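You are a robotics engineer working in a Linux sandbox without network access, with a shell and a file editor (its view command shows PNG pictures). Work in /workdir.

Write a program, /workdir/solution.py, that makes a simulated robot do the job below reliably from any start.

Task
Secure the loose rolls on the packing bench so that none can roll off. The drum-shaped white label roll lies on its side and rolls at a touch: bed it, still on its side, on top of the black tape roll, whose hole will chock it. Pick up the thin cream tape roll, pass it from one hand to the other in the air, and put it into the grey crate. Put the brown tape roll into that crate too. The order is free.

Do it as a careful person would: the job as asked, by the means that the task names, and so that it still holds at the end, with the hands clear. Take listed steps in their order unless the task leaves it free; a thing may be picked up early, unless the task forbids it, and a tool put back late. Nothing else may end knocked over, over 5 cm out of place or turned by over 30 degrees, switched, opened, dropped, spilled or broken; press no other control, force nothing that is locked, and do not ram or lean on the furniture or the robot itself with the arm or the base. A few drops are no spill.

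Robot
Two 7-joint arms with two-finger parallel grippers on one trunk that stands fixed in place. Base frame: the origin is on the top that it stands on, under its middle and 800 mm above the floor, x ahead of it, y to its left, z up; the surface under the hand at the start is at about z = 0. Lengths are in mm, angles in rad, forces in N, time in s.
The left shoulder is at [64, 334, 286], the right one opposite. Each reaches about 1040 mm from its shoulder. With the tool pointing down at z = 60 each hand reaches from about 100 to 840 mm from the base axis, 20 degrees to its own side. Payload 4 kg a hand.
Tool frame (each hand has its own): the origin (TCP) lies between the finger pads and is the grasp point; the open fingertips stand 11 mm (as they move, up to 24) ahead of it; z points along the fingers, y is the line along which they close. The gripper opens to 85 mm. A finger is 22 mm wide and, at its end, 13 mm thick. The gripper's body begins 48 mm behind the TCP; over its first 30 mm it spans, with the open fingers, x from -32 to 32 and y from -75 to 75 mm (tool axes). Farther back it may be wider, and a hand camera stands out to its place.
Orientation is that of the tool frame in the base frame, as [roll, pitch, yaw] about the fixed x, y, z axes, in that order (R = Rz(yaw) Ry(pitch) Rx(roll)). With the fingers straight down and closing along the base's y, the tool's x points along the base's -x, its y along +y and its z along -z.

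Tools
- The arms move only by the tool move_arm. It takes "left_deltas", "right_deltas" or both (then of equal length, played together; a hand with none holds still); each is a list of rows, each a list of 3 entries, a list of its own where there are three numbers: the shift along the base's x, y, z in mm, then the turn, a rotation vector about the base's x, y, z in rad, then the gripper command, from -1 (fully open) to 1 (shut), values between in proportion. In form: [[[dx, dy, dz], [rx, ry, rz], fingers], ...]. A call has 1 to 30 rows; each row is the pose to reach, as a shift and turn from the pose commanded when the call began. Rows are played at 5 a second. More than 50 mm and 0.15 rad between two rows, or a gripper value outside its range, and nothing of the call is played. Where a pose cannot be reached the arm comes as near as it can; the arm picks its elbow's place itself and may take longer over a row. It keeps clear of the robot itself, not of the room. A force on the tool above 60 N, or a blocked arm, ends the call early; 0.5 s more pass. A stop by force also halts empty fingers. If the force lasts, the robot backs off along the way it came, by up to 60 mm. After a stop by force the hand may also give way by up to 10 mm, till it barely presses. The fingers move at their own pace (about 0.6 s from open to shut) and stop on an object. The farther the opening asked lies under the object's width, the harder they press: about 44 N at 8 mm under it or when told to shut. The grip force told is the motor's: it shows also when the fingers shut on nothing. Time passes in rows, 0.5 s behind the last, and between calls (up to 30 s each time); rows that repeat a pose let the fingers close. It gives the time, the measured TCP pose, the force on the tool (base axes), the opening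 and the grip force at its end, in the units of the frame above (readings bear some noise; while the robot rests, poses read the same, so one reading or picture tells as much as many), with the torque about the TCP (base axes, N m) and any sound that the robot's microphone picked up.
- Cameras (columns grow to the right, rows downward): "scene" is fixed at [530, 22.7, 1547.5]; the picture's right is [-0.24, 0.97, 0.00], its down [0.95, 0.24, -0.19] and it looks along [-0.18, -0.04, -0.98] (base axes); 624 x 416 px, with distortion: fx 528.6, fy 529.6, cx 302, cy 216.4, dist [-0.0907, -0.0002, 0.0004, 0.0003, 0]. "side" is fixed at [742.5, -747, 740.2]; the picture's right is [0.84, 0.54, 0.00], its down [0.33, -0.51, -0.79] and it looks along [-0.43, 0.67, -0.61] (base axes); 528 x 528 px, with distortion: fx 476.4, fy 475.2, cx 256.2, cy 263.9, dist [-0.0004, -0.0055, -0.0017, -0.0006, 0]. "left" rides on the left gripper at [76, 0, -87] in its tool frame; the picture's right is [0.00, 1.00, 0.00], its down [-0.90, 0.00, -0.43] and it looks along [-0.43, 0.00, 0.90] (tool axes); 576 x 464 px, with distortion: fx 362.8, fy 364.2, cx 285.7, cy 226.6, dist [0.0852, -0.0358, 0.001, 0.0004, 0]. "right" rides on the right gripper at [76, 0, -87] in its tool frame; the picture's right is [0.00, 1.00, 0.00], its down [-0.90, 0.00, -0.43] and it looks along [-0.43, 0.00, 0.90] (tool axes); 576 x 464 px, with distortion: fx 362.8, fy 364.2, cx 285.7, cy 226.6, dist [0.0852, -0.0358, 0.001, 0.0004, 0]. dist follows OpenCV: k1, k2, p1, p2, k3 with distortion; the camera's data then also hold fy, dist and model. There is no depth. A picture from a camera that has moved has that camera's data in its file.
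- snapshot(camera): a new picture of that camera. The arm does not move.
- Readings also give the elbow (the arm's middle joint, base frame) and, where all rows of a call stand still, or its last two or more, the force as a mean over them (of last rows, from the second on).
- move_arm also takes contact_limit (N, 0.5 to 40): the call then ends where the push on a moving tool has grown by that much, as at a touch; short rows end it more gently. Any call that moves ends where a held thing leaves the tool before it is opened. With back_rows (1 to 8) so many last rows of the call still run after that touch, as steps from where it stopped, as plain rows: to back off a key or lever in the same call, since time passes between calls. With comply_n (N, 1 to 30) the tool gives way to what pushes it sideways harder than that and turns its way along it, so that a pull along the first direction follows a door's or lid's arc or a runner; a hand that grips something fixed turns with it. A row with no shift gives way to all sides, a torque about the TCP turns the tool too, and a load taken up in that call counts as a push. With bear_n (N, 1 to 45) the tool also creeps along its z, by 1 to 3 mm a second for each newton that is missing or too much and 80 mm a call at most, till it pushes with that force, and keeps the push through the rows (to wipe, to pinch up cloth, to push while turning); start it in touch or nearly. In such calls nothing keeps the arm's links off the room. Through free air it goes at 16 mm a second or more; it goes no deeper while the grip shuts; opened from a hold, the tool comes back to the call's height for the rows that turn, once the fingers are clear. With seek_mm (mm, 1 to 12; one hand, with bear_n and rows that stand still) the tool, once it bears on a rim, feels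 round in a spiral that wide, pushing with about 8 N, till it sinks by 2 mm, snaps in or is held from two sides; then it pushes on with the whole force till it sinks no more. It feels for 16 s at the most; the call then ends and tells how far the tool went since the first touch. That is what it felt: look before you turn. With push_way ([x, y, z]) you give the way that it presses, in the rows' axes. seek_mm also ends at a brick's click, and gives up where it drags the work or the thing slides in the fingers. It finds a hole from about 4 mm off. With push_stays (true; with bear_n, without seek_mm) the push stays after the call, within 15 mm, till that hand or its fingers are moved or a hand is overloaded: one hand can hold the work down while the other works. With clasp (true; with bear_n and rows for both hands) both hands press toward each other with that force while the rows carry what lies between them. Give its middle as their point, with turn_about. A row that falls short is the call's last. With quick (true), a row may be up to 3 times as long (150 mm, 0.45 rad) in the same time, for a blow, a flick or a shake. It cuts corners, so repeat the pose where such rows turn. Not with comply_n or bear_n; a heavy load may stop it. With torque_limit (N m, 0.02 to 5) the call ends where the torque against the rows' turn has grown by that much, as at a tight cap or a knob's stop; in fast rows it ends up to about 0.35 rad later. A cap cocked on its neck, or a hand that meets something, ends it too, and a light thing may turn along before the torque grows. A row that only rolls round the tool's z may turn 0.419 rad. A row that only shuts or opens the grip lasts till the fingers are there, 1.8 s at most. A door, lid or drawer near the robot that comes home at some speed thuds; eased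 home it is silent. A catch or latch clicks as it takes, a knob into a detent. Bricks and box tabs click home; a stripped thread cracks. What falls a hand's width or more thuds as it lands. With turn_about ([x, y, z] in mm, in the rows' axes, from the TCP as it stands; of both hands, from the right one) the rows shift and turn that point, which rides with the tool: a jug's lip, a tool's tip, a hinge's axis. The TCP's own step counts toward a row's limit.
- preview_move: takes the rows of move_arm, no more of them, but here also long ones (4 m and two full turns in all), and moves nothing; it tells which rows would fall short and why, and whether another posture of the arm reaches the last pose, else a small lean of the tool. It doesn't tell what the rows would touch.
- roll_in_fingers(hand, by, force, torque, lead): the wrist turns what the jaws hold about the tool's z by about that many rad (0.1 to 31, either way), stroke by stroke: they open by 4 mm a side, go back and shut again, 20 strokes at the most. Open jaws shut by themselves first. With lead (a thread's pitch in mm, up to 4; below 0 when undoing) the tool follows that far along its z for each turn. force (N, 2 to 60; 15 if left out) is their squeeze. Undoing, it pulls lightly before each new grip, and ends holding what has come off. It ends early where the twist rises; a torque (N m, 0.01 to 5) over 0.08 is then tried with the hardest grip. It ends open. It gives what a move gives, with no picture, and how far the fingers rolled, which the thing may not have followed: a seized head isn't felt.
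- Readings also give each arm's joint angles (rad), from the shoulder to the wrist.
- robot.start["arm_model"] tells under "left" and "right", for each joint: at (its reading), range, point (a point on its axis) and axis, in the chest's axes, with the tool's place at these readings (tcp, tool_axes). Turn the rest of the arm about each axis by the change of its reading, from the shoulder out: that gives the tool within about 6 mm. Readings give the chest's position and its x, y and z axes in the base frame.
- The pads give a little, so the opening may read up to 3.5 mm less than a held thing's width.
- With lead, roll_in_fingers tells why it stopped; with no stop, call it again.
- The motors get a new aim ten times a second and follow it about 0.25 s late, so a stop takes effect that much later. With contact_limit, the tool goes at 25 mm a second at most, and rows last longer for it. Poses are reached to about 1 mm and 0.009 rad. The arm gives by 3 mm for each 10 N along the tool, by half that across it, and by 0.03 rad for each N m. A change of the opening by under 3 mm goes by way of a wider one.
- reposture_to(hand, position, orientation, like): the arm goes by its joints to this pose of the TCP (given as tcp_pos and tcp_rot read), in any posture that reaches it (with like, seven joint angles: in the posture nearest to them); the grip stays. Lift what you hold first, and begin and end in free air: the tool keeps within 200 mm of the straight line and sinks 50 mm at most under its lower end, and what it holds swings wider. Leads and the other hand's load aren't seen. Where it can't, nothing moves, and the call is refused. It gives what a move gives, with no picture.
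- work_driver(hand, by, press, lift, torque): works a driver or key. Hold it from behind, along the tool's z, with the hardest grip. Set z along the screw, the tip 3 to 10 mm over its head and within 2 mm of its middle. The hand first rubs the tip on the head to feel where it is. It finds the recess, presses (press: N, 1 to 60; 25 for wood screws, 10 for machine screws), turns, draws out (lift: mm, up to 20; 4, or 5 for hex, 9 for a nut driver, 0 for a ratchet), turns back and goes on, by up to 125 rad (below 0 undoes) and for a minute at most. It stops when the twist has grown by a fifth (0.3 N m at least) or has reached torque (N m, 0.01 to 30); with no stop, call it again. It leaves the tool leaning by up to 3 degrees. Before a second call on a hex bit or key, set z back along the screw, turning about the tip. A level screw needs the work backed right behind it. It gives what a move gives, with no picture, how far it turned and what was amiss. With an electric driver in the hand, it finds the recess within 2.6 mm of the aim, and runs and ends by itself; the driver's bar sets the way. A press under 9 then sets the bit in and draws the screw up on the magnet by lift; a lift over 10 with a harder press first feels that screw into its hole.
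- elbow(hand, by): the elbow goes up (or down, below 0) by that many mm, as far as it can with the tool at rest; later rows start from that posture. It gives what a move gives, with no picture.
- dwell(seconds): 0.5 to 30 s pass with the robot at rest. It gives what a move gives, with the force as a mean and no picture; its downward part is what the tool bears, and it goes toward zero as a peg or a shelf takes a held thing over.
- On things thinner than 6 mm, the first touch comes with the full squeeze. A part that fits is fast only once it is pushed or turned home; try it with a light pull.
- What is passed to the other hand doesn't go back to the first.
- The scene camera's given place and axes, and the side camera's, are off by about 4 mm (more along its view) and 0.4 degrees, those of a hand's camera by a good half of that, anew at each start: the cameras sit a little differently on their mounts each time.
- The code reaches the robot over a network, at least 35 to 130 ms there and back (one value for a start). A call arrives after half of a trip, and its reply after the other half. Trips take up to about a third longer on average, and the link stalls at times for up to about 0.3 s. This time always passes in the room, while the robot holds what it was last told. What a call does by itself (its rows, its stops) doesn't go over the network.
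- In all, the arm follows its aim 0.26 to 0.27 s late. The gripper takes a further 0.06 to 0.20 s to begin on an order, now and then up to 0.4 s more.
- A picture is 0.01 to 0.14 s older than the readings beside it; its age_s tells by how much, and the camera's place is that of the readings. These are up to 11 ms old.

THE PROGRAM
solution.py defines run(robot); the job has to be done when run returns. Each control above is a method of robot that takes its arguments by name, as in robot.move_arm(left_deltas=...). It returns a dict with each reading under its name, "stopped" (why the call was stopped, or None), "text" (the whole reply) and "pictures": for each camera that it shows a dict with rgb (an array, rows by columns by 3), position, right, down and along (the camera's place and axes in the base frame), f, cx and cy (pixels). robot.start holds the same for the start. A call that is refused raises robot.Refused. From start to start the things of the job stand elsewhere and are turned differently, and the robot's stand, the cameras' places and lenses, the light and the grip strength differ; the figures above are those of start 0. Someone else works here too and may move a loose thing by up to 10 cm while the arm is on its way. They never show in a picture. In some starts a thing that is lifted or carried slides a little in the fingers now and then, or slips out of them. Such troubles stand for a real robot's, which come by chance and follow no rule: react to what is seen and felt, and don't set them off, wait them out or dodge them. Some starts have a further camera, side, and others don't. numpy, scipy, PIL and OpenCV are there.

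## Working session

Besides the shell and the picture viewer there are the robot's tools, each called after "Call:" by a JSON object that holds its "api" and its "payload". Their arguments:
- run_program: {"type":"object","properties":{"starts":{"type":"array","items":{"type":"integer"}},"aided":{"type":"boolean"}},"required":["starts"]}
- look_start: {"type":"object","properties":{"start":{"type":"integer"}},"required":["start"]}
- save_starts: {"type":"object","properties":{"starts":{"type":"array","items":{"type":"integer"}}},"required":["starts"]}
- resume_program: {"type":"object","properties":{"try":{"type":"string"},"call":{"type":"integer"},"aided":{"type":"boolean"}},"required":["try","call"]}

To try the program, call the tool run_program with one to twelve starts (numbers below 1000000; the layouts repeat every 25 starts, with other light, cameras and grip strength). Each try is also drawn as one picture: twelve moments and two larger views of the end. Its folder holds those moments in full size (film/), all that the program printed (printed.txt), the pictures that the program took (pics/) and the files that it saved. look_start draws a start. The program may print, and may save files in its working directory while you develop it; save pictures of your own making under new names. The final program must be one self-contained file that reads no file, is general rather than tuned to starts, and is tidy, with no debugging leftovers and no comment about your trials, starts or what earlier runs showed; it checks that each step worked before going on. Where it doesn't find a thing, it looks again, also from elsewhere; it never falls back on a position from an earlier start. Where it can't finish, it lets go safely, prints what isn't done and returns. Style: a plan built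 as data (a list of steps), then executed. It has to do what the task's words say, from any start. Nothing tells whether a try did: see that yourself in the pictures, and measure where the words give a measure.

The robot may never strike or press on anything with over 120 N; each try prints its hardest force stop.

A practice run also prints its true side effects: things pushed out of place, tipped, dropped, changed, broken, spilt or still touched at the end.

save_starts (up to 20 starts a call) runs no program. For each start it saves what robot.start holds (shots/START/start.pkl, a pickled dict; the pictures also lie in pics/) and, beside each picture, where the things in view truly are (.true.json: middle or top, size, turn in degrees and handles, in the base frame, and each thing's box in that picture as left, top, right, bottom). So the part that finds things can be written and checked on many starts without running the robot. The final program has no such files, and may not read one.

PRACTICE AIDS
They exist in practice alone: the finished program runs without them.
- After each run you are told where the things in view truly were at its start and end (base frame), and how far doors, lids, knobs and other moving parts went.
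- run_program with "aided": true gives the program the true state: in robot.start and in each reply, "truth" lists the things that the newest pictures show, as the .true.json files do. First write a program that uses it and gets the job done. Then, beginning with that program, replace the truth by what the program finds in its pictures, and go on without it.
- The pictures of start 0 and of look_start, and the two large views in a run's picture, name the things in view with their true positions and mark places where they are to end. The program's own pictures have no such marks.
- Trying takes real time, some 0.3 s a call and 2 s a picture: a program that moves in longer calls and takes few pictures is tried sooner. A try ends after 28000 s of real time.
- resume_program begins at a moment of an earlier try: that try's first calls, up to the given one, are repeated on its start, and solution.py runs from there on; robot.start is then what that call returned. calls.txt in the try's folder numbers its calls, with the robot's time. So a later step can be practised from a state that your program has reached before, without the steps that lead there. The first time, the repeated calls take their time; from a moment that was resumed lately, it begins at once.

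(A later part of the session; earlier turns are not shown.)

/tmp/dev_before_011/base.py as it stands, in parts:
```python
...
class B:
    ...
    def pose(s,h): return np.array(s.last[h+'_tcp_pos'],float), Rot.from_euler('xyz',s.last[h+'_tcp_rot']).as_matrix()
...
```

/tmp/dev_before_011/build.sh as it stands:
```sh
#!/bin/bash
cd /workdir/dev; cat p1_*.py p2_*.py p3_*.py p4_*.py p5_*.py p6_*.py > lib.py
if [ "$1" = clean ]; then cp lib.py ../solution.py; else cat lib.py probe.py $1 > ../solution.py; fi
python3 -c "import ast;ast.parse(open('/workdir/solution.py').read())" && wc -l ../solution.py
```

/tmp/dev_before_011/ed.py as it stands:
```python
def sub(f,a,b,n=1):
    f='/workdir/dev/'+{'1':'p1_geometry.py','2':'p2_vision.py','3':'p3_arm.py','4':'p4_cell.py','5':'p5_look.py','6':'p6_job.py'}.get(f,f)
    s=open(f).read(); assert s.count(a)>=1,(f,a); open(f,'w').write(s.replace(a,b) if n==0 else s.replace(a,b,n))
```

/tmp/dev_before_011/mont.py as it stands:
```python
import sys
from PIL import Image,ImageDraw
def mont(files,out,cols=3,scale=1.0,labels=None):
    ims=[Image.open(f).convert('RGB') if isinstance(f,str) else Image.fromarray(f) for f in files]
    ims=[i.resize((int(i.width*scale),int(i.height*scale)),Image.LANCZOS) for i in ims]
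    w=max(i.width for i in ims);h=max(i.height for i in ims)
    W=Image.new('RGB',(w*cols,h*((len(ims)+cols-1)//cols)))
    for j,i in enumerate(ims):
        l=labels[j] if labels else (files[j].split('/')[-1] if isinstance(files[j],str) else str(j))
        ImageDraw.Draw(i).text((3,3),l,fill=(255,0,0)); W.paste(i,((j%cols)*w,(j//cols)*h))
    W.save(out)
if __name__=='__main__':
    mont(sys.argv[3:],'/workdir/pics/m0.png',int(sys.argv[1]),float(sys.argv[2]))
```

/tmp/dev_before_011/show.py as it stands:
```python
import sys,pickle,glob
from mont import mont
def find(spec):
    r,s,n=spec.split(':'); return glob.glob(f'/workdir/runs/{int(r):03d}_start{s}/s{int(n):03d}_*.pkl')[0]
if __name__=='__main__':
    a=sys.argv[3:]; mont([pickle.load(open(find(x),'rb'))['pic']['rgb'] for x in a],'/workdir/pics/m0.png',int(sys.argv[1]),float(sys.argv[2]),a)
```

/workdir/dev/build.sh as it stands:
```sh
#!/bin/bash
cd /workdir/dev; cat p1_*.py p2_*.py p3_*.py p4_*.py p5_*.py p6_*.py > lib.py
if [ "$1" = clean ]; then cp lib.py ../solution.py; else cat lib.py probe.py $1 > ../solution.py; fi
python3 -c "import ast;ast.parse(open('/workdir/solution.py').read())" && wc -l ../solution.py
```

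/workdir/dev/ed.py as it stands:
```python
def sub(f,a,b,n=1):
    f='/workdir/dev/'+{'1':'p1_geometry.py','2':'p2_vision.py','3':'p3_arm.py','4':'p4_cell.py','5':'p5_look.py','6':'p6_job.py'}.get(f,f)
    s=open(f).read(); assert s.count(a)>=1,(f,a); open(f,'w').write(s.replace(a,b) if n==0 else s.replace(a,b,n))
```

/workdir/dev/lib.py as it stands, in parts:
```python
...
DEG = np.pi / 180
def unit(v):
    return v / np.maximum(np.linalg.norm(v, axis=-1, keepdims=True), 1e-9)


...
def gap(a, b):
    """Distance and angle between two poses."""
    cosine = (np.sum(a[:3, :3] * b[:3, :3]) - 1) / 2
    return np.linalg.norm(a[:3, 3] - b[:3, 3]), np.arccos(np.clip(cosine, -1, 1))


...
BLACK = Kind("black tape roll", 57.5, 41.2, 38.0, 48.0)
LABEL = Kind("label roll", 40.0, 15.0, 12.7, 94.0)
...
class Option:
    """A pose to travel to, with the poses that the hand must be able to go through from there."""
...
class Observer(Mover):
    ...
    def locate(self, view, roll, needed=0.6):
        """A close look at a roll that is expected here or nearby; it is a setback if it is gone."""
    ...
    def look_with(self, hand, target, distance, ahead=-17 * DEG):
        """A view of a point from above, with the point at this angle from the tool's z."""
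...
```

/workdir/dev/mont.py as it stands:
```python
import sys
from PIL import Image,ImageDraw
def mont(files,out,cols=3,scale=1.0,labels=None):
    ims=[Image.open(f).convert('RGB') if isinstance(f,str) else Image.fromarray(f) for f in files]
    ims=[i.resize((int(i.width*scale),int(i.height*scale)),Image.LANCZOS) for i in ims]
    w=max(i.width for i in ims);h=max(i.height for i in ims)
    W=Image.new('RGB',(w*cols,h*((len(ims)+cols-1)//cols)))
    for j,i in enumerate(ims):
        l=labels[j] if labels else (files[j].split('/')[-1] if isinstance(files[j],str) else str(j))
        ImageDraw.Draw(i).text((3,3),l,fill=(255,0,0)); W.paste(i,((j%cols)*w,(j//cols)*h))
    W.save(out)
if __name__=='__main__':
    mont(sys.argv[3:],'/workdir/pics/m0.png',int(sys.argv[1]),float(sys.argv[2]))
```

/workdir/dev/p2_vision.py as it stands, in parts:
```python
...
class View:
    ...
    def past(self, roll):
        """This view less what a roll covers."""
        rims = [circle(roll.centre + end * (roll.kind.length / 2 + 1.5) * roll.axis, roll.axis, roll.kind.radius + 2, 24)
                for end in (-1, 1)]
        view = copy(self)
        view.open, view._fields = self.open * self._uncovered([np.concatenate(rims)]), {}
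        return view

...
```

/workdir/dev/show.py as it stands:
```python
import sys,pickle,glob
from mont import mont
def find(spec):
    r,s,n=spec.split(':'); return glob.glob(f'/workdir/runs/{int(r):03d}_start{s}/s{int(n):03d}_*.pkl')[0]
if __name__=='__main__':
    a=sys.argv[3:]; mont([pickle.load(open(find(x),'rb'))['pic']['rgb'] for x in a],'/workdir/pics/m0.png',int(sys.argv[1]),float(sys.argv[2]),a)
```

```bash
cd /workdir/dev && python3 show.py 3 1 11:9:133 11:9:145 11:6:193; grep -h -A1 "chose a lookout" ../runs/01[01]*/log.txt | grep -v "^--" | grep -B1 "locate.*label" | grep -v "^--" | paste - - | cut -c1-200 | head -0; for f in ../runs/00[7-9]*/log.txt ../runs/01*/log.txt; do awk '/check the result/{f=1} f&&/locate.*label/{print; exit}' $f; done | cut -c1-120
```

```text
    locate #149 0.2s label s0.44 c[ 469.7 -140.2   83.6] tilt80.6 yaw76 ERR[-0.3 -0.2 -0.4] T(76,37)
    locate #134 0.2s label s0.61 c[503.1 -93.   85.4] tilt83.6 yaw165 ERR[1.1 1.  0.4] T(165,11)
    locate #151 0.2s label s0.51 c[ 375.1 -166.8   85. ] tilt85.0 yaw105 ERR[ 0.1 -0.8 -1. ] T(105,26)
    locate #173 0.2s label s0.51 c[ 515.1 -120.    85.3] tilt84.7 yaw104 ERR[ 0.1 -0.  -0.7] T(104,6)
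    locate #167 0.3s label s0.48 c[ 517.3 -109.1   85.7] tilt85.9 yaw120 ERR[ 0.3 -0.1 -0.3] T(120,30)
    locate #143 0.2s label s0.52 c[ 520.8 -105.7   86.7] tilt87.8 yaw120 ERR[-0.2  0.3 -0.3] T(120,6)
    locate #174 0.2s label s0.53 c[ 470.3 -164.4   85.8] tilt85.3 yaw45 ERR[ 0.3 -1.4 -0.2] T(46,26)
    locate #145 0.2s label s0.58 c[ 492.6 -103.5   85.3] tilt84.8 yaw151 ERR[-0.4  0.5 -0.7] T(151,6)
    locate #180 0.3s label s0.50 c[ 529.1 -213.8   86.2] tilt87.0 yaw165 ERR[ 0.1 -0.8  0.2] T(165,4)
    locate #130 0.3s label s0.52 c[ 512.  -141.    84.6] tilt83.4 yaw90 ERR[ 0.   0.  -0.4] T(90,24)
    locate #158 0.3s label s0.45 c[ 512.3 -288.4   84.2] tilt85.5 yaw74 ERR[ 1.3 -0.4 -1.8] T(74,16)
    locate #177 0.3s label s0.51 c[ 529.2 -213.5   85.3] tilt86.9 yaw165 ERR[ 0.2 -0.5 -1.7] T(165,3)
    locate #178 0.2s label s0.53 c[ 524.7 -172.8   85. ] tilt84.6 yaw14 ERR[-0.3  0.2 -1. ] T(14,9)
    locate #170 0.3s label s0.48 c[ 508.5 -108.1   85. ] tilt85.0 yaw29 ERR[-0.5 -1.1 -1. ] T(29,10)
    locate #147 0.2s label s0.45 c[ 441.7 -132.5   84.6] tilt81.8 yaw164 ERR[-1.3  0.5 -0.4] T(164,16)
    locate #143 0.2s label s0.49 c[ 470.7 -163.9   85.5] tilt85.6 yaw45 ERR[ 0.7 -0.9 -0.5] T(46,44)
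    locate #163 15.9s label s0.43 c[ 360.6 -116.5   85.5] tilt84.8 yaw105 ERR[-0.4  0.5 -0.5] T(106,70)
    locate #185 0.3s label s0.41 c[ 528.2 -212.    79.2] tilt84.6 yaw166 ERR[-0.8  1.  -7.8] T(165,75)
    locate #155 0.2s label s0.51 c[ 529.  -149.1   84.8] tilt84.6 yaw106 ERR[-0.  -0.1 -1.2] T(106,27)
    locate #202 0.2s label s0.53 c[478.1 -70.1  86.4] tilt87.2 yaw120 ERR[ 0.1 -0.1 -0.6] T(120,3)
    locate #536 0.2s label s0.48 c[444.7 -93.3  86.5] tilt87.4 yaw135 ERR[ 0.7  0.7 -0.5] T(135,4)
    locate #185 0.2s label s0.51 c[ 396.9 -116.6   85.2] tilt85.3 yaw91 ERR[-0.1 -0.6 -0.8] T(91,7)
    locate #184 0.3s label s0.52 c[ 463.2 -214.6   86.1] tilt87.4 yaw90 ERR[ 0.2 -0.6 -0.9] T(90,8)
    locate #147 0.2s label s0.54 c[ 480.6 -127.1   85.2] tilt85.7 yaw60 ERR[-0.4  0.9 -0.8] T(60,6)
    locate #180 0.3s label s0.47 c[514.5 -82.7  85.8] tilt82.8 yaw90 ERR[0.5 1.3 0.8] T(90,96)
    locate #171 0.3s label s0.51 c[ 479.4 -120.2   85.8] tilt86.6 yaw120 ERR[ 0.4 -0.2 -0.2] T(120,15)
    locate #135 0.3s label s0.47 c[ 481.6 -118.6   85.7] tilt87.2 yaw135 ERR[-0.4 -0.6 -1.3] T(135,18)
    locate #164 0.2s label s0.51 c[ 522.4 -166.8   86. ] tilt85.8 yaw15 ERR[-0.6  0.2 -0. ] T(15,8)
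    locate #158 0.2s label s0.56 c[515.8 -91.2  85.9] tilt86.5 yaw90 ERR[-0.2 -0.2 -0.1] T(90,11)
    locate #153 0.3s label s0.57 c[ 487.4 -101.2   86.2] tilt86.5 yaw150 ERR[ 0.4 -0.2  0.2] T(150,5)
    locate #153 0.2s label s0.49 c[ 438.6 -133.5   84.9] tilt84.9 yaw75 ERR[ 0.6  0.5 -1.1] T(75,37)
    locate #149 0.2s label s0.43 c[443.9 -93.5  86.4] tilt82.0 yaw137 ERR[ 0.9 -0.5  0.4] T(135,5)
    locate #233 0.3s label s0.48 c[ 466.  -156.    83.7] tilt81.4 yaw74 ERR[-0.   0.  -1.3] T(74,164)
    locate #136 0.2s label s0.51 c[467.8 -72.   85.8] tilt85.8 yaw119 ERR[ 0.8 -0.  -0.2] T(120,133)
    locate #145 2.2s label s0.36 c[ 551.6 -147.9   75.7] tilt88.7 yaw25 ERR[  2.6   7.1 -10.3] T(29,174)
```

View /workdir/pics/m0.png

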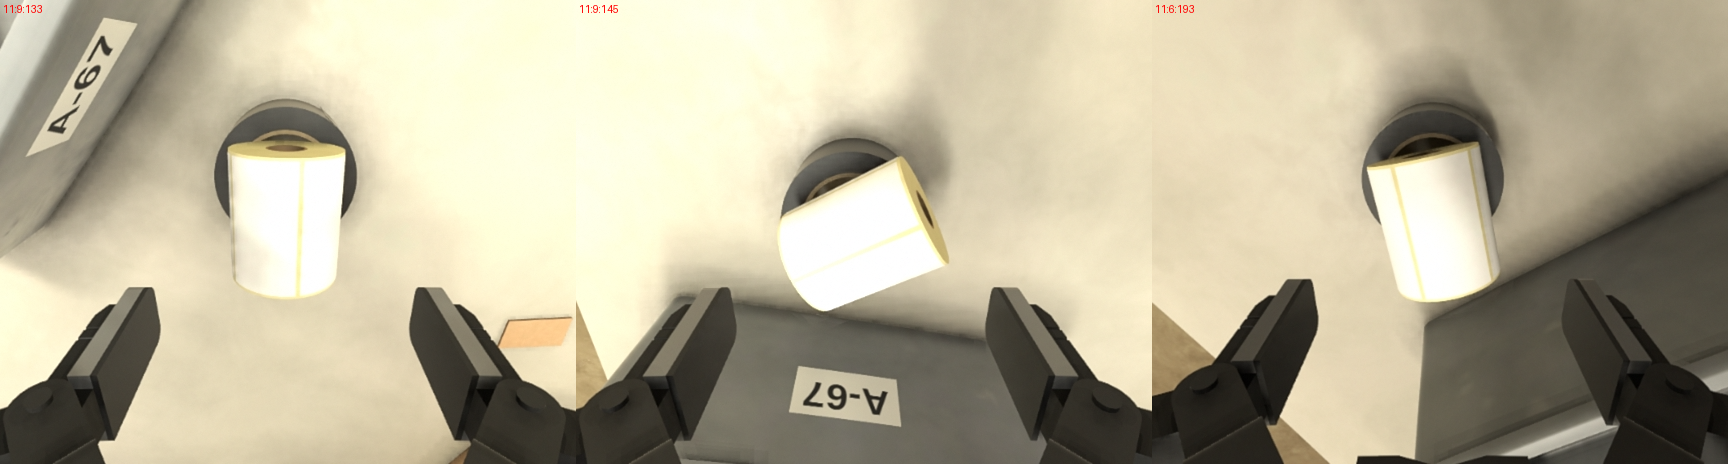

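```bash
cd /workdir/dev && cat > e3.py <<'EOF'
from ed import sub
sub('5','''    def look_with(self, hand, target, distance, ahead=-17 * DEG):
        """A view of a point from above, with the point at this angle from the tool's z."""
''','''    def look_with(self, hand, target, distance, ahead=-17 * DEG, side=0 * X):
        """A view of a point from above and rather from one side, with the point at this angle from the tool's z."""
''')
sub('5','''            options.append(Option(0.5 * abs(lean) + 4 * gap(pose, hand.pose)[1], hand, [pose]))
''','''            cost = 0.5 * abs(lean) + 4 * gap(pose, hand.pose)[1] - 30 * pose[:3, 0] @ side
            options.append(Option(cost, hand, [pose]))
''')
sub('6','''        view = self.look_with(hand, self.rolls[LABEL].centre, 260.0, -24 * DEG)
        label = self.locate(view, self.rolls[LABEL])
        black = self.locate(view.past(label), self.rolls[BLACK], needed=0.25)
''','''        label, black = self.rolls[LABEL], self.rolls[BLACK]
        sunk_end = unit((black.centre - label.centre) * [1, 1, 0])
        view = self.look_with(hand, label.centre, 260.0, -24 * DEG, sunk_end)
        label = self.locate(view, label)
        black = self.locate(view.past(label), black, needed=0.25)
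''')
EOF
python3 e3.py && ./build.sh
```

```text
1648 ../solution.py
```

View /workdir/runs/011_start2/film.png

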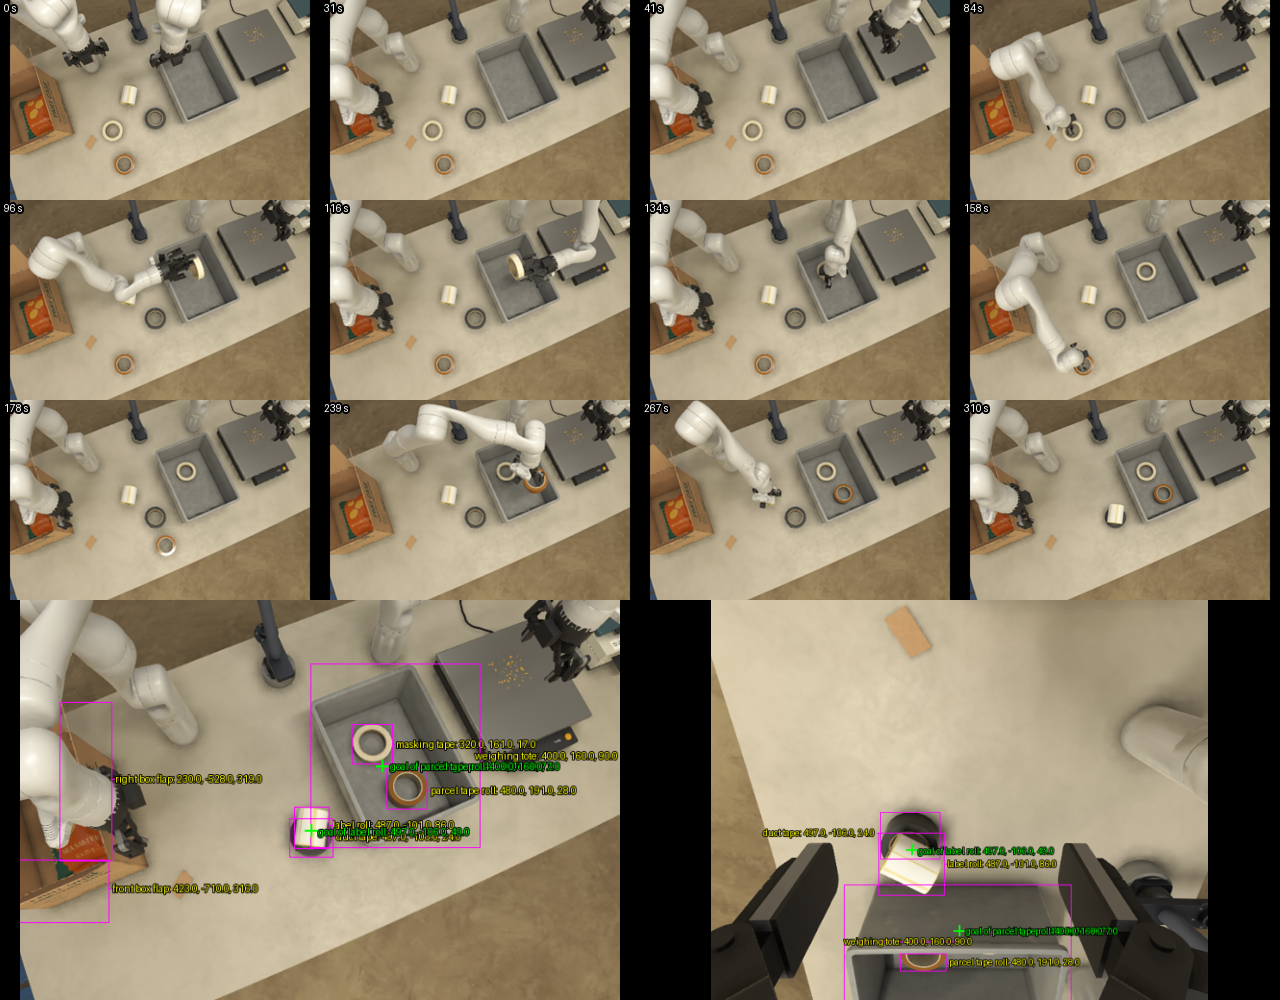

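```bash
cd /workdir/dev && ./build.sh
```

```text
1648 ../solution.py
```

Call:
{"api": "run_program", "payload": {"starts": [1000,1001,1002,1003,1004,1005,1006,1007,1008,1009,1010,1011]}}

```text
start 1000: the program ran to its end; ended at 276 s after 132 calls; force stops 0; side effects: none; picture: runs/012_start1000/film.png
truly, at the start (base frame, mm): label roll middle [209.0, -263.0, 40.0], turned 78.0 degrees; duct tape middle [467.0, -153.0, 24.0], turned 63.0 degrees; masking tape middle [402.0, -321.0, 13.0], turned 152.0 degrees; weighing tote middle [400.0, 160.0, 90.0], turned -180.0 degrees; parcel tape roll middle [568.0, -314.0, 24.0], turned -173.0 degrees; right box flap middle [230.0, -528.0, 319.0], turned to 112.0 degrees (shut 0.0, open 110.0)
truly, at the end (base frame, mm): label roll middle [468.0, -142.0, 86.0], turned 91.0 degrees; duct tape middle [468.0, -153.0, 24.0], turned 63.0 degrees; masking tape middle [319.0, 160.0, 17.0], turned -101.0 degrees; weighing tote middle [400.0, 160.0, 90.0], turned -180.0 degrees; parcel tape roll middle [482.0, 190.0, 28.0], turned 112.0 degrees; right box flap middle [230.0, -528.0, 319.0], turned to 112.0 degrees (shut 0.0, open 110.0); front box flap middle [424.0, -710.0, 316.0], turned to 108.0 degrees (shut 0.0, open 110.0)
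truly, parts that move: right box flap turns from 0 (shut) to 110 (open) degrees: 112 at the start, 112 to 112 on the way, 112 at the end; front box flap turns from 0 (shut) to 110 (open) degrees: 108 at the start, 108 to 108 on the way, 108 at the end
  setback: the brown tape roll has moved
  setback: the label roll has moved
all done

start 1001: the program ran to its end; ended at 264 s after 132 calls; force stops 0; side effects: none; picture: runs/012_start1001/film.png
truly, at the start (base frame, mm): label roll middle [302.0, -241.0, 40.0], turned -10.0 degrees; duct tape middle [514.0, -98.0, 24.0], turned 111.0 degrees; masking tape middle [460.0, -287.0, 13.0], turned -35.0 degrees; weighing tote middle [450.0, 160.0, 90.0], turned -180.0 degrees; parcel tape roll middle [695.0, -302.0, 24.0], turned 153.0 degrees; right box flap middle [280.0, -528.0, 319.0], turned to 112.0 degrees (shut 0.0, open 110.0); front box flap middle [474.0, -710.0, 316.0], turned to 108.0 degrees (shut 0.0, open 110.0)
truly, at the end (base frame, mm): label roll middle [503.0, -95.0, 86.0], turned -13.0 degrees; duct tape middle [515.0, -98.0, 24.0], turned 111.0 degrees; masking tape middle [369.0, 161.0, 17.0], turned 56.0 degrees; weighing tote middle [450.0, 160.0, 90.0], turned -180.0 degrees; parcel tape roll middle [530.0, 161.0, 28.0], turned 152.0 degrees; right box flap middle [280.0, -528.0, 319.0], turned to 112.0 degrees (shut 0.0, open 110.0); front box flap middle [474.0, -710.0, 316.0], turned to 108.0 degrees (shut 0.0, open 110.0)
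truly, parts that move: right box flap turns from 0 (shut) to 110 (open) degrees: 112 at the start, 112 to 112 on the way, 112 at the end; front box flap turns from 0 (shut) to 110 (open) degrees: 108 at the start, 108 to 108 on the way, 108 at the end
  setback: the cream tape roll has moved
all done

start 1002: the program ran to its end; ended at 308 s after 139 calls; force stops 0; side effects: none; picture: runs/012_start1002/film.png
truly, at the start (base frame, mm): label roll middle [329.0, -194.0, 40.0], turned 148.0 degrees; duct tape middle [502.0, -109.0, 24.0], turned -117.0 degrees; masking tape middle [471.0, -349.0, 13.0], turned -97.0 degrees; weighing tote middle [400.0, 160.0, 90.0], turned 180.0 degrees; parcel tape roll middle [661.0, -352.0, 24.0], turned -108.0 degrees; right box flap middle [230.0, -528.0, 319.0], turned to 112.0 degrees (shut 0.0, open 110.0)
truly, at the end (base frame, mm): label roll middle [493.0, -103.0, 86.0], turned 151.0 degrees; duct tape middle [503.0, -109.0, 24.0], turned -117.0 degrees; masking tape middle [320.0, 160.0, 17.0], turned 102.0 degrees; weighing tote middle [400.0, 160.0, 90.0], turned 180.0 degrees; parcel tape roll middle [479.0, 189.0, 28.0], turned -102.0 degrees; right box flap middle [230.0, -528.0, 319.0], turned to 112.0 degrees (shut 0.0, open 110.0); front box flap middle [423.0, -710.0, 316.0], turned to 108.0 degrees (shut 0.0, open 110.0)
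truly, parts that move: right box flap turns from 0 (shut) to 110 (open) degrees: 112 at the start, 112 to 112 on the way, 112 at the end; front box flap turns from 0 (shut) to 110 (open) degrees: 108 at the start, 108 to 108 on the way, 108 at the end
  setback: the cream tape roll is not where it was seen
all done

start 1003: the program ran to its end; ended at 251 s after 128 calls; force stops 0; side effects: none; picture: runs/012_start1003/film.png
truly, at the start (base frame, mm): label roll middle [337.0, -71.0, 40.0], turned -49.0 degrees; duct tape middle [483.0, -79.0, 24.0], turned 163.0 degrees; masking tape middle [405.0, -312.0, 13.0], turned 15.0 degrees; weighing tote middle [400.0, 160.0, 90.0], turned -180.0 degrees; parcel tape roll middle [636.0, -296.0, 24.0], turned 82.0 degrees; right box flap middle [230.0, -528.0, 319.0], turned to 112.0 degrees (shut 0.0, open 110.0)
truly, at the end (base frame, mm): label roll middle [478.0, -69.0, 86.0], turned -59.0 degrees; duct tape middle [484.0, -79.0, 24.0], turned 163.0 degrees; masking tape middle [321.0, 162.0, 17.0], turned 46.0 degrees; weighing tote middle [400.0, 160.0, 90.0], turned -180.0 degrees; parcel tape roll middle [482.0, 192.0, 28.0], turned 104.0 degrees; right box flap middle [230.0, -528.0, 319.0], turned to 112.0 degrees (shut 0.0, open 110.0); front box flap middle [424.0, -710.0, 316.0], turned to 108.0 degrees (shut 0.0, open 110.0)
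truly, parts that move: right box flap turns from 0 (shut) to 110 (open) degrees: 112 at the start, 112 to 112 on the way, 112 at the end; front box flap turns from 0 (shut) to 110 (open) degrees: 108 at the start, 108 to 108 on the way, 108 at the end
all done

start 1004: the program ran to its end; ended at 285 s after 148 calls; force stops 0; side effects: none; picture: runs/012_start1004/film.png
truly, at the start (base frame, mm): label roll middle [263.0, -134.0, 40.0], turned -43.0 degrees; duct tape middle [451.0, -101.0, 24.0], turned -178.0 degrees; masking tape middle [387.0, -293.0, 13.0], turned -45.0 degrees; weighing tote middle [400.0, 160.0, 90.0], turned 180.0 degrees; parcel tape roll middle [668.0, -281.0, 24.0], turned -83.0 degrees; right box flap middle [230.0, -528.0, 319.0], turned to 112.0 degrees (shut 0.0, open 110.0)
truly, at the end (base frame, mm): label roll middle [443.0, -93.0, 86.0], turned -45.0 degrees; duct tape middle [451.0, -101.0, 24.0], turned -178.0 degrees; masking tape middle [318.0, 161.0, 17.0], turned 94.0 degrees; weighing tote middle [400.0, 160.0, 90.0], turned -180.0 degrees; parcel tape roll middle [479.0, 192.0, 28.0], turned -73.0 degrees; right box flap middle [230.0, -528.0, 319.0], turned to 112.0 degrees (shut 0.0, open 110.0); front box flap middle [423.0, -710.0, 316.0], turned to 108.0 degrees (shut 0.0, open 110.0)
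truly, parts that move: right box flap turns from 0 (shut) to 110 (open) degrees: 112 at the start, 112 to 112 on the way, 112 at the end; front box flap turns from 0 (shut) to 110 (open) degrees: 108 at the start, 108 to 108 on the way, 108 at the end
  setback: the label roll slipped out of the right hand
all done

start 1005: the program ran to its end; ended at 257 s after 129 calls; force stops 0; side effects: none; picture: runs/012_start1005/film.png
truly, at the start (base frame, mm): label roll middle [184.0, -114.0, 40.0], turned -147.0 degrees; duct tape middle [444.0, -98.0, 24.0], turned 117.0 degrees; masking tape middle [323.0, -334.0, 13.0], turned 58.0 degrees; weighing tote middle [400.0, 160.0, 90.0], turned -180.0 degrees; parcel tape roll middle [559.0, -305.0, 24.0], turned 145.0 degrees; right box flap middle [230.0, -528.0, 319.0], turned to 112.0 degrees (shut 0.0, open 110.0); front box flap middle [424.0, -710.0, 316.0], turned to 108.0 degrees (shut 0.0, open 110.0)
truly, at the end (base frame, mm): label roll middle [435.0, -103.0, 86.0], turned -150.0 degrees; duct tape middle [445.0, -98.0, 24.0], turned 117.0 degrees; masking tape middle [478.0, 162.0, 17.0], turned -105.0 degrees; weighing tote middle [400.0, 160.0, 90.0], turned -180.0 degrees; parcel tape roll middle [320.0, 161.0, 28.0], turned -155.0 degrees; right box flap middle [230.0, -528.0, 319.0], turned to 112.0 degrees (shut 0.0, open 110.0); front box flap middle [424.0, -710.0, 316.0], turned to 108.0 degrees (shut 0.0, open 110.0)
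truly, parts that move: right box flap turns from 0 (shut) to 110 (open) degrees: 112 at the start, 112 to 112 on the way, 112 at the end; front box flap turns from 0 (shut) to 110 (open) degrees: 108 at the start, 108 to 108 on the way, 108 at the end
all done

start 1006: the program ran to its end; ended at 243 s after 127 calls; force stops 0; side effects: none; picture: runs/012_start1006/film.png
truly, at the start (base frame, mm): label roll middle [189.0, -130.0, 40.0], turned -100.0 degrees; duct tape middle [462.0, -167.0, 24.0], turned 148.0 degrees; masking tape middle [377.0, -340.0, 13.0], turned 18.0 degrees; weighing tote middle [373.0, 113.0, 90.0], turned -177.0 degrees; parcel tape roll middle [536.0, -363.0, 24.0], turned 136.0 degrees; right box flap middle [230.0, -528.0, 319.0], turned to 112.0 degrees (shut 0.0, open 110.0); front box flap middle [424.0, -710.0, 316.0], turned to 108.0 degrees (shut 0.0, open 110.0)
truly, at the end (base frame, mm): label roll middle [464.0, -157.0, 87.0], turned -105.0 degrees; duct tape middle [462.0, -167.0, 24.0], turned 148.0 degrees; masking tape middle [291.0, 111.0, 17.0], turned 45.0 degrees; weighing tote middle [373.0, 113.0, 90.0], turned -177.0 degrees; parcel tape roll middle [451.0, 118.0, 28.0], turned 138.0 degrees; right box flap middle [230.0, -528.0, 319.0], turned to 112.0 degrees (shut 0.0, open 110.0); front box flap middle [424.0, -710.0, 316.0], turned to 108.0 degrees (shut 0.0, open 110.0)
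truly, parts that move: right box flap turns from 0 (shut) to 110 (open) degrees: 112 at the start, 112 to 112 on the way, 112 at the end; front box flap turns from 0 (shut) to 110 (open) degrees: 108 at the start, 108 to 108 on the way, 108 at the end
all done

start 1007: the program ran to its end; ended at 266 s after 130 calls; force stops 0; side effects: none; picture: runs/012_start1007/film.png
truly, at the start (base frame, mm): label roll middle [239.0, -206.0, 40.0], turned 175.0 degrees; duct tape middle [473.0, -82.0, 24.0], turned 75.0 degrees; masking tape middle [339.0, -364.0, 13.0], turned -116.0 degrees; weighing tote middle [400.0, 160.0, 90.0], turned -180.0 degrees; parcel tape roll middle [583.0, -302.0, 24.0], turned -90.0 degrees; right box flap middle [230.0, -528.0, 319.0], turned to 112.0 degrees (shut 0.0, open 110.0); front box flap middle [424.0, -710.0, 316.0], turned to 108.0 degrees (shut 0.0, open 110.0); cardboard offcut middle [480.0, -487.0, 2.0], turned 130.0 degrees
truly, at the end (base frame, mm): label roll middle [464.0, -87.0, 87.0], turned -150.0 degrees; duct tape middle [473.0, -82.0, 24.0], turned 75.0 degrees; masking tape middle [479.0, 162.0, 17.0], turned 60.0 degrees; weighing tote middle [400.0, 160.0, 90.0], turned -180.0 degrees; parcel tape roll middle [321.0, 193.0, 28.0], turned -26.0 degrees; right box flap middle [230.0, -528.0, 319.0], turned to 112.0 degrees (shut 0.0, open 110.0); front box flap middle [424.0, -710.0, 316.0], turned to 108.0 degrees (shut 0.0, open 110.0)
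truly, parts that move: right box flap turns from 0 (shut) to 110 (open) degrees: 112 at the start, 112 to 112 on the way, 112 at the end; front box flap turns from 0 (shut) to 110 (open) degrees: 108 at the start, 108 to 108 on the way, 108 at the end
all done

start 1008: the program ran to its end; ended at 272 s after 135 calls; force stops 0; side effects: none; picture: runs/012_start1008/film.png
truly, at the start (base frame, mm): label roll middle [218.0, -160.0, 40.0], turned -118.0 degrees; duct tape middle [486.0, -119.0, 24.0], turned 122.0 degrees; masking tape middle [320.0, -411.0, 13.0], turned 58.0 degrees; weighing tote middle [400.0, 160.0, 90.0], turned -180.0 degrees; parcel tape roll middle [520.0, -345.0, 24.0], turned -154.0 degrees; right box flap middle [230.0, -528.0, 319.0], turned to 112.0 degrees (shut 0.0, open 110.0); front box flap middle [424.0, -710.0, 316.0], turned to 108.0 degrees (shut 0.0, open 110.0); cardboard offcut middle [480.0, -487.0, 2.0], turned 130.0 degrees
truly, at the end (base frame, mm): label roll middle [492.0, -109.0, 86.0], turned -119.0 degrees; duct tape middle [486.0, -119.0, 24.0], turned 122.0 degrees; masking tape middle [321.0, 160.0, 17.0], turned -149.0 degrees; weighing tote middle [400.0, 160.0, 90.0], turned -180.0 degrees; parcel tape roll middle [482.0, 189.0, 28.0], turned 153.0 degrees; right box flap middle [230.0, -528.0, 319.0], turned to 112.0 degrees (shut 0.0, open 110.0); front box flap middle [424.0, -710.0, 316.0], turned to 108.0 degrees (shut 0.0, open 110.0)
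truly, parts that move: right box flap turns from 0 (shut) to 110 (open) degrees: 112 at the start, 112 to 112 on the way, 112 at the end; front box flap turns from 0 (shut) to 110 (open) degrees: 108 at the start, 108 to 108 on the way, 108 at the end
  setback: the brown tape roll has moved
  setback: the brown tape roll has moved
all done

start 1009: the program ran to its end; ended at 251 s after 127 calls; force stops 0; side effects: none; picture: runs/012_start1009/film.png
truly, at the start (base frame, mm): label roll middle [321.0, -129.0, 40.0], turned -171.0 degrees; duct tape middle [550.0, -150.0, 24.0], turned 90.0 degrees; masking tape middle [473.0, -280.0, 13.0], turned -177.0 degrees; weighing tote middle [589.0, 125.0, 90.0], turned -10.0 degrees; parcel tape roll middle [756.0, -223.0, 24.0], turned -9.0 degrees; right box flap middle [280.0, -528.0, 319.0], turned to 112.0 degrees (shut 0.0, open 110.0)
truly, at the end (base frame, mm): label roll middle [539.0, -153.0, 86.0], turned -165.0 degrees; duct tape middle [550.0, -150.0, 24.0], turned 90.0 degrees; masking tape middle [509.0, 140.0, 17.0], turned -135.0 degrees; weighing tote middle [589.0, 125.0, 90.0], turned -10.0 degrees; parcel tape roll middle [665.0, 110.0, 28.0], turned 33.0 degrees; right box flap middle [280.0, -528.0, 319.0], turned to 112.0 degrees (shut 0.0, open 110.0)
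truly, parts that move: right box flap turns from 0 (shut) to 110 (open) degrees: 112 at the start, 112 to 112 on the way, 112 at the end; front box flap turns from 0 (shut) to 110 (open) degrees: 108 at the start, 108 to 108 on the way, 108 at the end
all done

start 1010: the program ran to its end; ended at 301 s after 138 calls; force stops 0; side effects: none; picture: runs/012_start1010/film.png
truly, at the start (base frame, mm): label roll middle [211.0, -179.0, 40.0], turned 105.0 degrees; duct tape middle [484.0, -129.0, 24.0], turned 97.0 degrees; masking tape middle [343.0, -260.0, 13.0], turned 9.0 degrees; weighing tote middle [435.0, 115.0, 90.0], turned -5.0 degrees; parcel tape roll middle [643.0, -229.0, 24.0], turned 166.0 degrees; right box flap middle [230.0, -528.0, 319.0], turned to 112.0 degrees (shut 0.0, open 110.0)
truly, at the end (base frame, mm): label roll middle [478.0, -121.0, 87.0], turned 120.0 degrees; duct tape middle [484.0, -129.0, 24.0], turned 97.0 degrees; masking tape middle [512.0, 108.0, 17.0], turned -89.0 degrees; weighing tote middle [435.0, 115.0, 90.0], turned -5.0 degrees; parcel tape roll middle [355.0, 121.0, 28.0], turned -143.0 degrees; right box flap middle [230.0, -528.0, 319.0], turned to 112.0 degrees (shut 0.0, open 110.0); front box flap middle [424.0, -710.0, 316.0], turned to 108.0 degrees (shut 0.0, open 110.0)
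truly, parts that move: right box flap turns from 0 (shut) to 110 (open) degrees: 112 at the start, 112 to 112 on the way, 112 at the end; front box flap turns from 0 (shut) to 110 (open) degrees: 108 at the start, 108 to 108 on the way, 108 at the end
  setback: the cream tape roll has moved
  setback: the cream tape roll has moved
all done

start 1011: the program ran to its end; ended at 251 s after 127 calls; force stops 0; side effects: none; picture: runs/012_start1011/film.png
truly, at the start (base frame, mm): label roll middle [241.0, -235.0, 40.0], turned -42.0 degrees; duct tape middle [489.0, -126.0, 24.0], turned -180.0 degrees; masking tape middle [410.0, -301.0, 13.0], turned 25.0 degrees; weighing tote middle [493.0, 143.0, 90.0], turned 0.0 degrees; parcel tape roll middle [559.0, -361.0, 24.0], turned -95.0 degrees; right box flap middle [230.0, -528.0, 319.0], turned to 112.0 degrees (shut 0.0, open 110.0)
truly, at the end (base frame, mm): label roll middle [480.0, -117.0, 85.0], turned -45.0 degrees; duct tape middle [490.0, -126.0, 24.0], turned -180.0 degrees; masking tape middle [412.0, 145.0, 17.0], turned 18.0 degrees; weighing tote middle [493.0, 143.0, 90.0], turned 0.0 degrees; parcel tape roll middle [573.0, 172.0, 28.0], turned -80.0 degrees; right box flap middle [230.0, -528.0, 319.0], turned to 112.0 degrees (shut 0.0, open 110.0); front box flap middle [423.0, -710.0, 316.0], turned to 108.0 degrees (shut 0.0, open 110.0)
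truly, parts that move: right box flap turns from 0 (shut) to 110 (open) degrees: 112 at the start, 112 to 112 on the way, 112 at the end; front box flap turns from 0 (shut) to 110 (open) degrees: 108 at the start, 108 to 108 on the way, 108 at the end
all done
```

```bash
cd /workdir/runs; for s in 1008 1010 1002; do echo == $s; grep -B6 -A7 "setback" 012_start$s/log.txt | cut -c1-150; done; echo; grep -B9 -A16 "setback" 012_start1004/log.txt | cut -c1-190
```

```text
== 1008
      m #64 t146.5 move r [ 476 -342  148] o85.2 F[ 0.3 -0.2  1.3] q[-0.2  0.5 -0.2  1.8  0.1  0.8 -1.6]  
      m #65 t147.7 move r [ 476 -342  148] o42.8 F[0.  0.1 0.3] q[-0.2  0.5 -0.2  1.8  0.1  0.8 -1.6]  
    chose the brown tape roll: right cost 0 0.2s slant 0 x[-0. -1. -0.]
    locate #66 0.2s brown s0.52 c[ 520.6 -343.5   24. ] tilt0.0 yaw0
      m #67 t149.4 move r [ 477 -344   83] o42.8 F[0.3 0.  0. ] q[-0.1  0.6 -0.1  1.9  0.1  0.7 -1.7]  
    locate #68 0.2s brown s0.49 c[ 465.5 -346.    24. ] tilt0.0 yaw0
  setback: the brown tape roll has moved
pick up the brown tape roll
      m #70 t152.4 move r [ 420 -344  147] o42.8 F[-0.5 -0.1  0.4] q[-0.2  0.3 -0.2  2.   0.1  0.8 -1.6]  
    chose the brown tape roll: right cost 0 0.1s slant 0 x[-0. -1. -0.]
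    locate #71 0.2s brown s0.51 c[ 444.7 -346.7   24. ] tilt0.0 yaw0
  setback: the brown tape roll has moved
pick up the brown tape roll
      m #73 t155.0 move r [ 489 -360  146] o42.8 F[0.  0.1 0.2] q[-0.1  0.5 -0.1  1.8  0.1  0.9 -1.8]  
    chose the brown tape roll: right cost 1 0.1s slant 0 x[-0.3 -1.  -0. ]
    locate #74 0.2s brown s0.52 c[ 444.9 -346.8   24. ] tilt0.0 yaw0
      m #75 t156.8 move r [ 488 -359   85] o42.8 F[-0.9 -1.  -0.6] q[-0.1  0.6 -0.1  1.9  0.1  0.7 -1.8]  
    locate #76 0.2s brown s0.51 c[ 444.7 -347.    24. ] tilt0.0 yaw0
      m #77 t157.9 move r [ 488 -359   84] o42.8 F[-1.1 -0.3  0.8] q[-0.1  0.6 -0.1  1.9  0.1  0.7 -1.8]  
== 1010
      m #22 t81.0 move r [ 391 -263  130] o46.8 F[-0.1 -0.2  0.1] q[ 0.1  0.3 -0.1  2.1  0.1  0.7 -1.8]  
    chose the cream tape roll: right cost 0 0.2s slant 0 x[ 0. -1.  0.]
    locate #23 0.2s cream s0.53 c[ 342.9 -260.5   12.5] tilt0.0 yaw0
      m #24 t83.0 move r [ 384 -260   62] o46.8 F[ 0.1 -0.2 -0.3] q[ 0.1  0.5 -0.1  2.2  0.1  0.4 -1.9]  
    spot #25 26.1s cream s0.34 c[ 337.3 -180.9   12.5] tilt0.0 yaw0
    locate #25 26.4s cream s0.34 c[ 337.3 -180.9   12.5] tilt0.0 yaw0
  setback: the cream tape roll has moved
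pick up the cream tape roll
      m #27 t112.4 move r [ 383 -193  136] o46.8 F[-0.7 -0.5  0.1] q[ 0.4  0.3 -0.   2.1  0.   0.7 -2.2]  
    chose the cream tape roll: right cost 3 0.1s slant 0 x[-0.3 -1.  -0. ]
    spot #28 1.6s cream s0.52 c[ 336.  -162.5   12.5] tilt0.0 yaw0
    locate #28 1.9s cream s0.52 c[ 336.  -162.5   12.5] tilt0.0 yaw0
  setback: the cream tape roll has moved
pick up the cream tape roll
      m #29 t118.9 move r [ 384 -194  328] o46.8 F[-0.1  0.3  0.1] q[ 0.4  0.1 -0.   1.7  0.   1.4 -2.2]  
      m #30 t120.6 repo r [ 376 -186  330] o46.8 F[-0.8  0.2 -0.3] q[ 0.4  0.1 -0.   1.7  0.   1.4 -2.5]  
      m #31 t122.2 move r [ 376 -185  133] o46.8 F[ 0.4  0.8 -0.3] q[ 0.4  0.3 -0.   2.1  0.   0.7 -2.5]  
    chose the cream tape roll: right cost 1 1.5s slant 0 x[-0.5 -0.9 -0. ]
    locate #32 0.2s cream s0.53 c[ 336.3 -161.9   12.5] tilt0.0 yaw0
      m #33 t124.3 move r [ 378 -186   59] o46.8 F[-0.4 -0.2 -0.7] q[ 0.4  0.5 -0.   2.2  0.   0.5 -2.5]  
== 1002
      m #21 t79.2 move r [ 424 -349  133] o85.3 F[ 0.9 -0.8  0.2] q[-0.1  0.4 -0.   2.   0.   0.7 -1.5]  
      m #22 t80.5 move r [ 424 -349  133] o46.6 F[ 0.  -0.4 -0.2] q[-0.1  0.4 -0.   2.   0.   0.7 -1.5]  
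    chose the cream tape roll: right cost 0 0.2s slant 0 x[-0. -1. -0.]
    locate #23 0.2s cream s0.51 c[ 471.5 -349.4   12.5] tilt0.0 yaw0
      m #24 t82.4 move r [ 426 -349   61] o46.6 F[0.1 0.5 0. ] q[-0.1  0.5 -0.   2.1  0.   0.5 -1.5]  
    spot #25 26.1s ('None', 'cream tape roll')
  setback: the cream tape roll is not where it was seen
pick up the cream tape roll
      m #28 t115.6 move r [ 387 -399  488] o46.6 F[0.2 0.  0.3] q[-0.1  0.1  0.2  1.2 -0.   1.9 -2.4]  
      m #29 t116.9 move r [ 387 -398  488] o85.2 F[0.2 0.4 0.8] q[-0.1  0.1  0.2  1.2 -0.   1.9 -2.4]  
    chose a lookout: right cost 4 0.3s slant 0 x[-0.9 -0.5  0. ]
    spot #31 2.8s cream s0.46 c[ 530.  -319.5   12.5] tilt0.0 yaw0
    spot #31 1.8s cream s0.46 c[ 530.  -319.5   12.5] tilt0.0 yaw0
      m #33 t128.3 move r [ 496 -286  130] o85.2 F[ 0.6  0.3 -0.2] q[ 0.1  0.5  0.   1.8 -0.   0.8 -2.4]  

      m #95 t201.5 move r [ 262 -135   38] o85.4 F[-0.6  0.1  0.3] q[ 0.6  0.5 -0.3  2.4  0.5  0.3 -2.1]  
      m #96 t203.0 move r [ 262 -135   38] o79.5 F[-1.6  0.9  3.9] q[ 0.6  0.5 -0.3  2.4  0.5  0.3 -2.1]  
      m #97 t204.5 move r [ 263 -134   58] o79.5 F[ 1.4  0.6 -2.3] q[ 0.5  0.5 -0.4  2.4  0.5  0.4 -2. ]  
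      m #98 t205.9 move r [ 262 -136  118] o79.5 F[-1.2 -1.  -3.9] q[ 0.3  0.3 -0.5  2.3  0.3  0.6 -1.8]  
    in_air #99 0.4s label s0.49 c[ 261.6 -135.6  119.3] tilt89.5 yaw136
    load right label [-0.2 -0.2 -1.1] [-57.3  -0.   -0.3]
bed the label roll on the black tape roll
      m #101 t212.2 move r [432 -94 126] o0.0 F[0.3 0.4 1.2] q[ 0.2  0.6 -0.5  1.8  0.4  0.9 -1.7] stopped in row 7 (right hand): the held thing left the tool; the commanded  
      m #103 t215.2 move r [431 -94 126] o85.3 F[ 0.   0.2 -0.1] q[ 0.2  0.6 -0.5  1.8  0.4  0.9 -1.7]  
  setback: the label roll slipped out of the right hand
pick up the label roll
      m #106 t220.6 move r [ 431 -192  487] o85.3 F[ 0.5  0.2 -0.8] q[ 0.1  0.3 -0.4  1.   0.1  1.9 -2. ]  
    chose a lookout: right cost 3 0.5s slant 0 x[-0. -1.  0.]
    spot #108 7.3s label s0.43 c[ 325.4 -115.8   40. ] tilt90.0 yaw134
    spot #108 3.0s label s0.43 c[ 325.4 -115.8   40. ] tilt90.0 yaw134
      m #110 t236.2 move r [ 324 -116  142] o85.3 F[ 0.2  0.2 -0.3] q[ 0.3  0.4 -0.5  2.1  0.3  0.8 -1.8]  
    chose the label roll: right cost 3 0.1s slant 0 x[ 0.7 -0.7 -0. ]
    locate #111 0.2s label s0.49 c[ 325.3 -118.    40. ] tilt90.0 yaw134
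      m #112 t237.8 move r [ 326 -119   79] o85.3 F[ 0.  -0.1  0.6] q[ 0.3  0.5 -0.4  2.2  0.4  0.6 -1.9]  
    locate #113 0.2s label s0.44 c[ 325.5 -118.5   40. ] tilt90.0 yaw135
      m #114 t239.0 move r [ 327 -119   80] o85.3 F[-0.3 -0.2 -1. ] q[ 0.3  0.5 -0.4  2.2  0.4  0.6 -1.9]  
      m #115 t241.8 move r [ 325 -118   36] o85.3 F[-0.1  0.4  0.7] q[ 0.4  0.6 -0.3  2.2  0.5  0.4 -1.9]  
      m #116 t243.4 move r [ 325 -118   36] o79.5 F[-1.2  0.8  0.1] q[ 0.4  0.6 -0.3  2.2  0.5  0.4 -1.9]  
      m #117 t244.9 move r [ 321 -118   56] o79.5 F[-0.7 -0.3 -2.6] q[ 0.4  0.6 -0.4  2.2  0.4  0.5 -1.9]  
      m #118 t246.1 move r [ 305 -117  114] o79.5 F[ 0.2  0.  -3.5] q[ 0.3  0.4 -0.5  2.2  0.3  0.6 -1.8]  
    in_air #119 0.3s label s0.49 c[ 305.  -117.8  117.2] tilt89.5 yaw135
```

```bash
cd /workdir/runs && grep -h "in_air" 00[7-9]*/log.txt 01*/log.txt | wc -l; grep "in_air.*None" 00[7-9]*/log.txt 01*/log.txt | head; grep -h "in_air" 00[7-9]*/log.txt 01*/log.txt | awk '{print $4, substr($5,2)}' | sort -k2 -n | head -12; grep -h "locate" 012*/log.txt | awk '{print $4, substr($5,2)}' | sort -k2 -n | head -12
```

```text
740
label 0.40
cream 0.41
cream 0.41
cream 0.41
cream 0.41
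cream 0.41
label 0.41
cream 0.42
cream 0.42
cream 0.42
cream 0.42
label 0.42
cream 0.34
label 0.36
label 0.37
label 0.38
label 0.38
label 0.39
label 0.39
label 0.40
label 0.41
label 0.41
label 0.42
label 0.43
```

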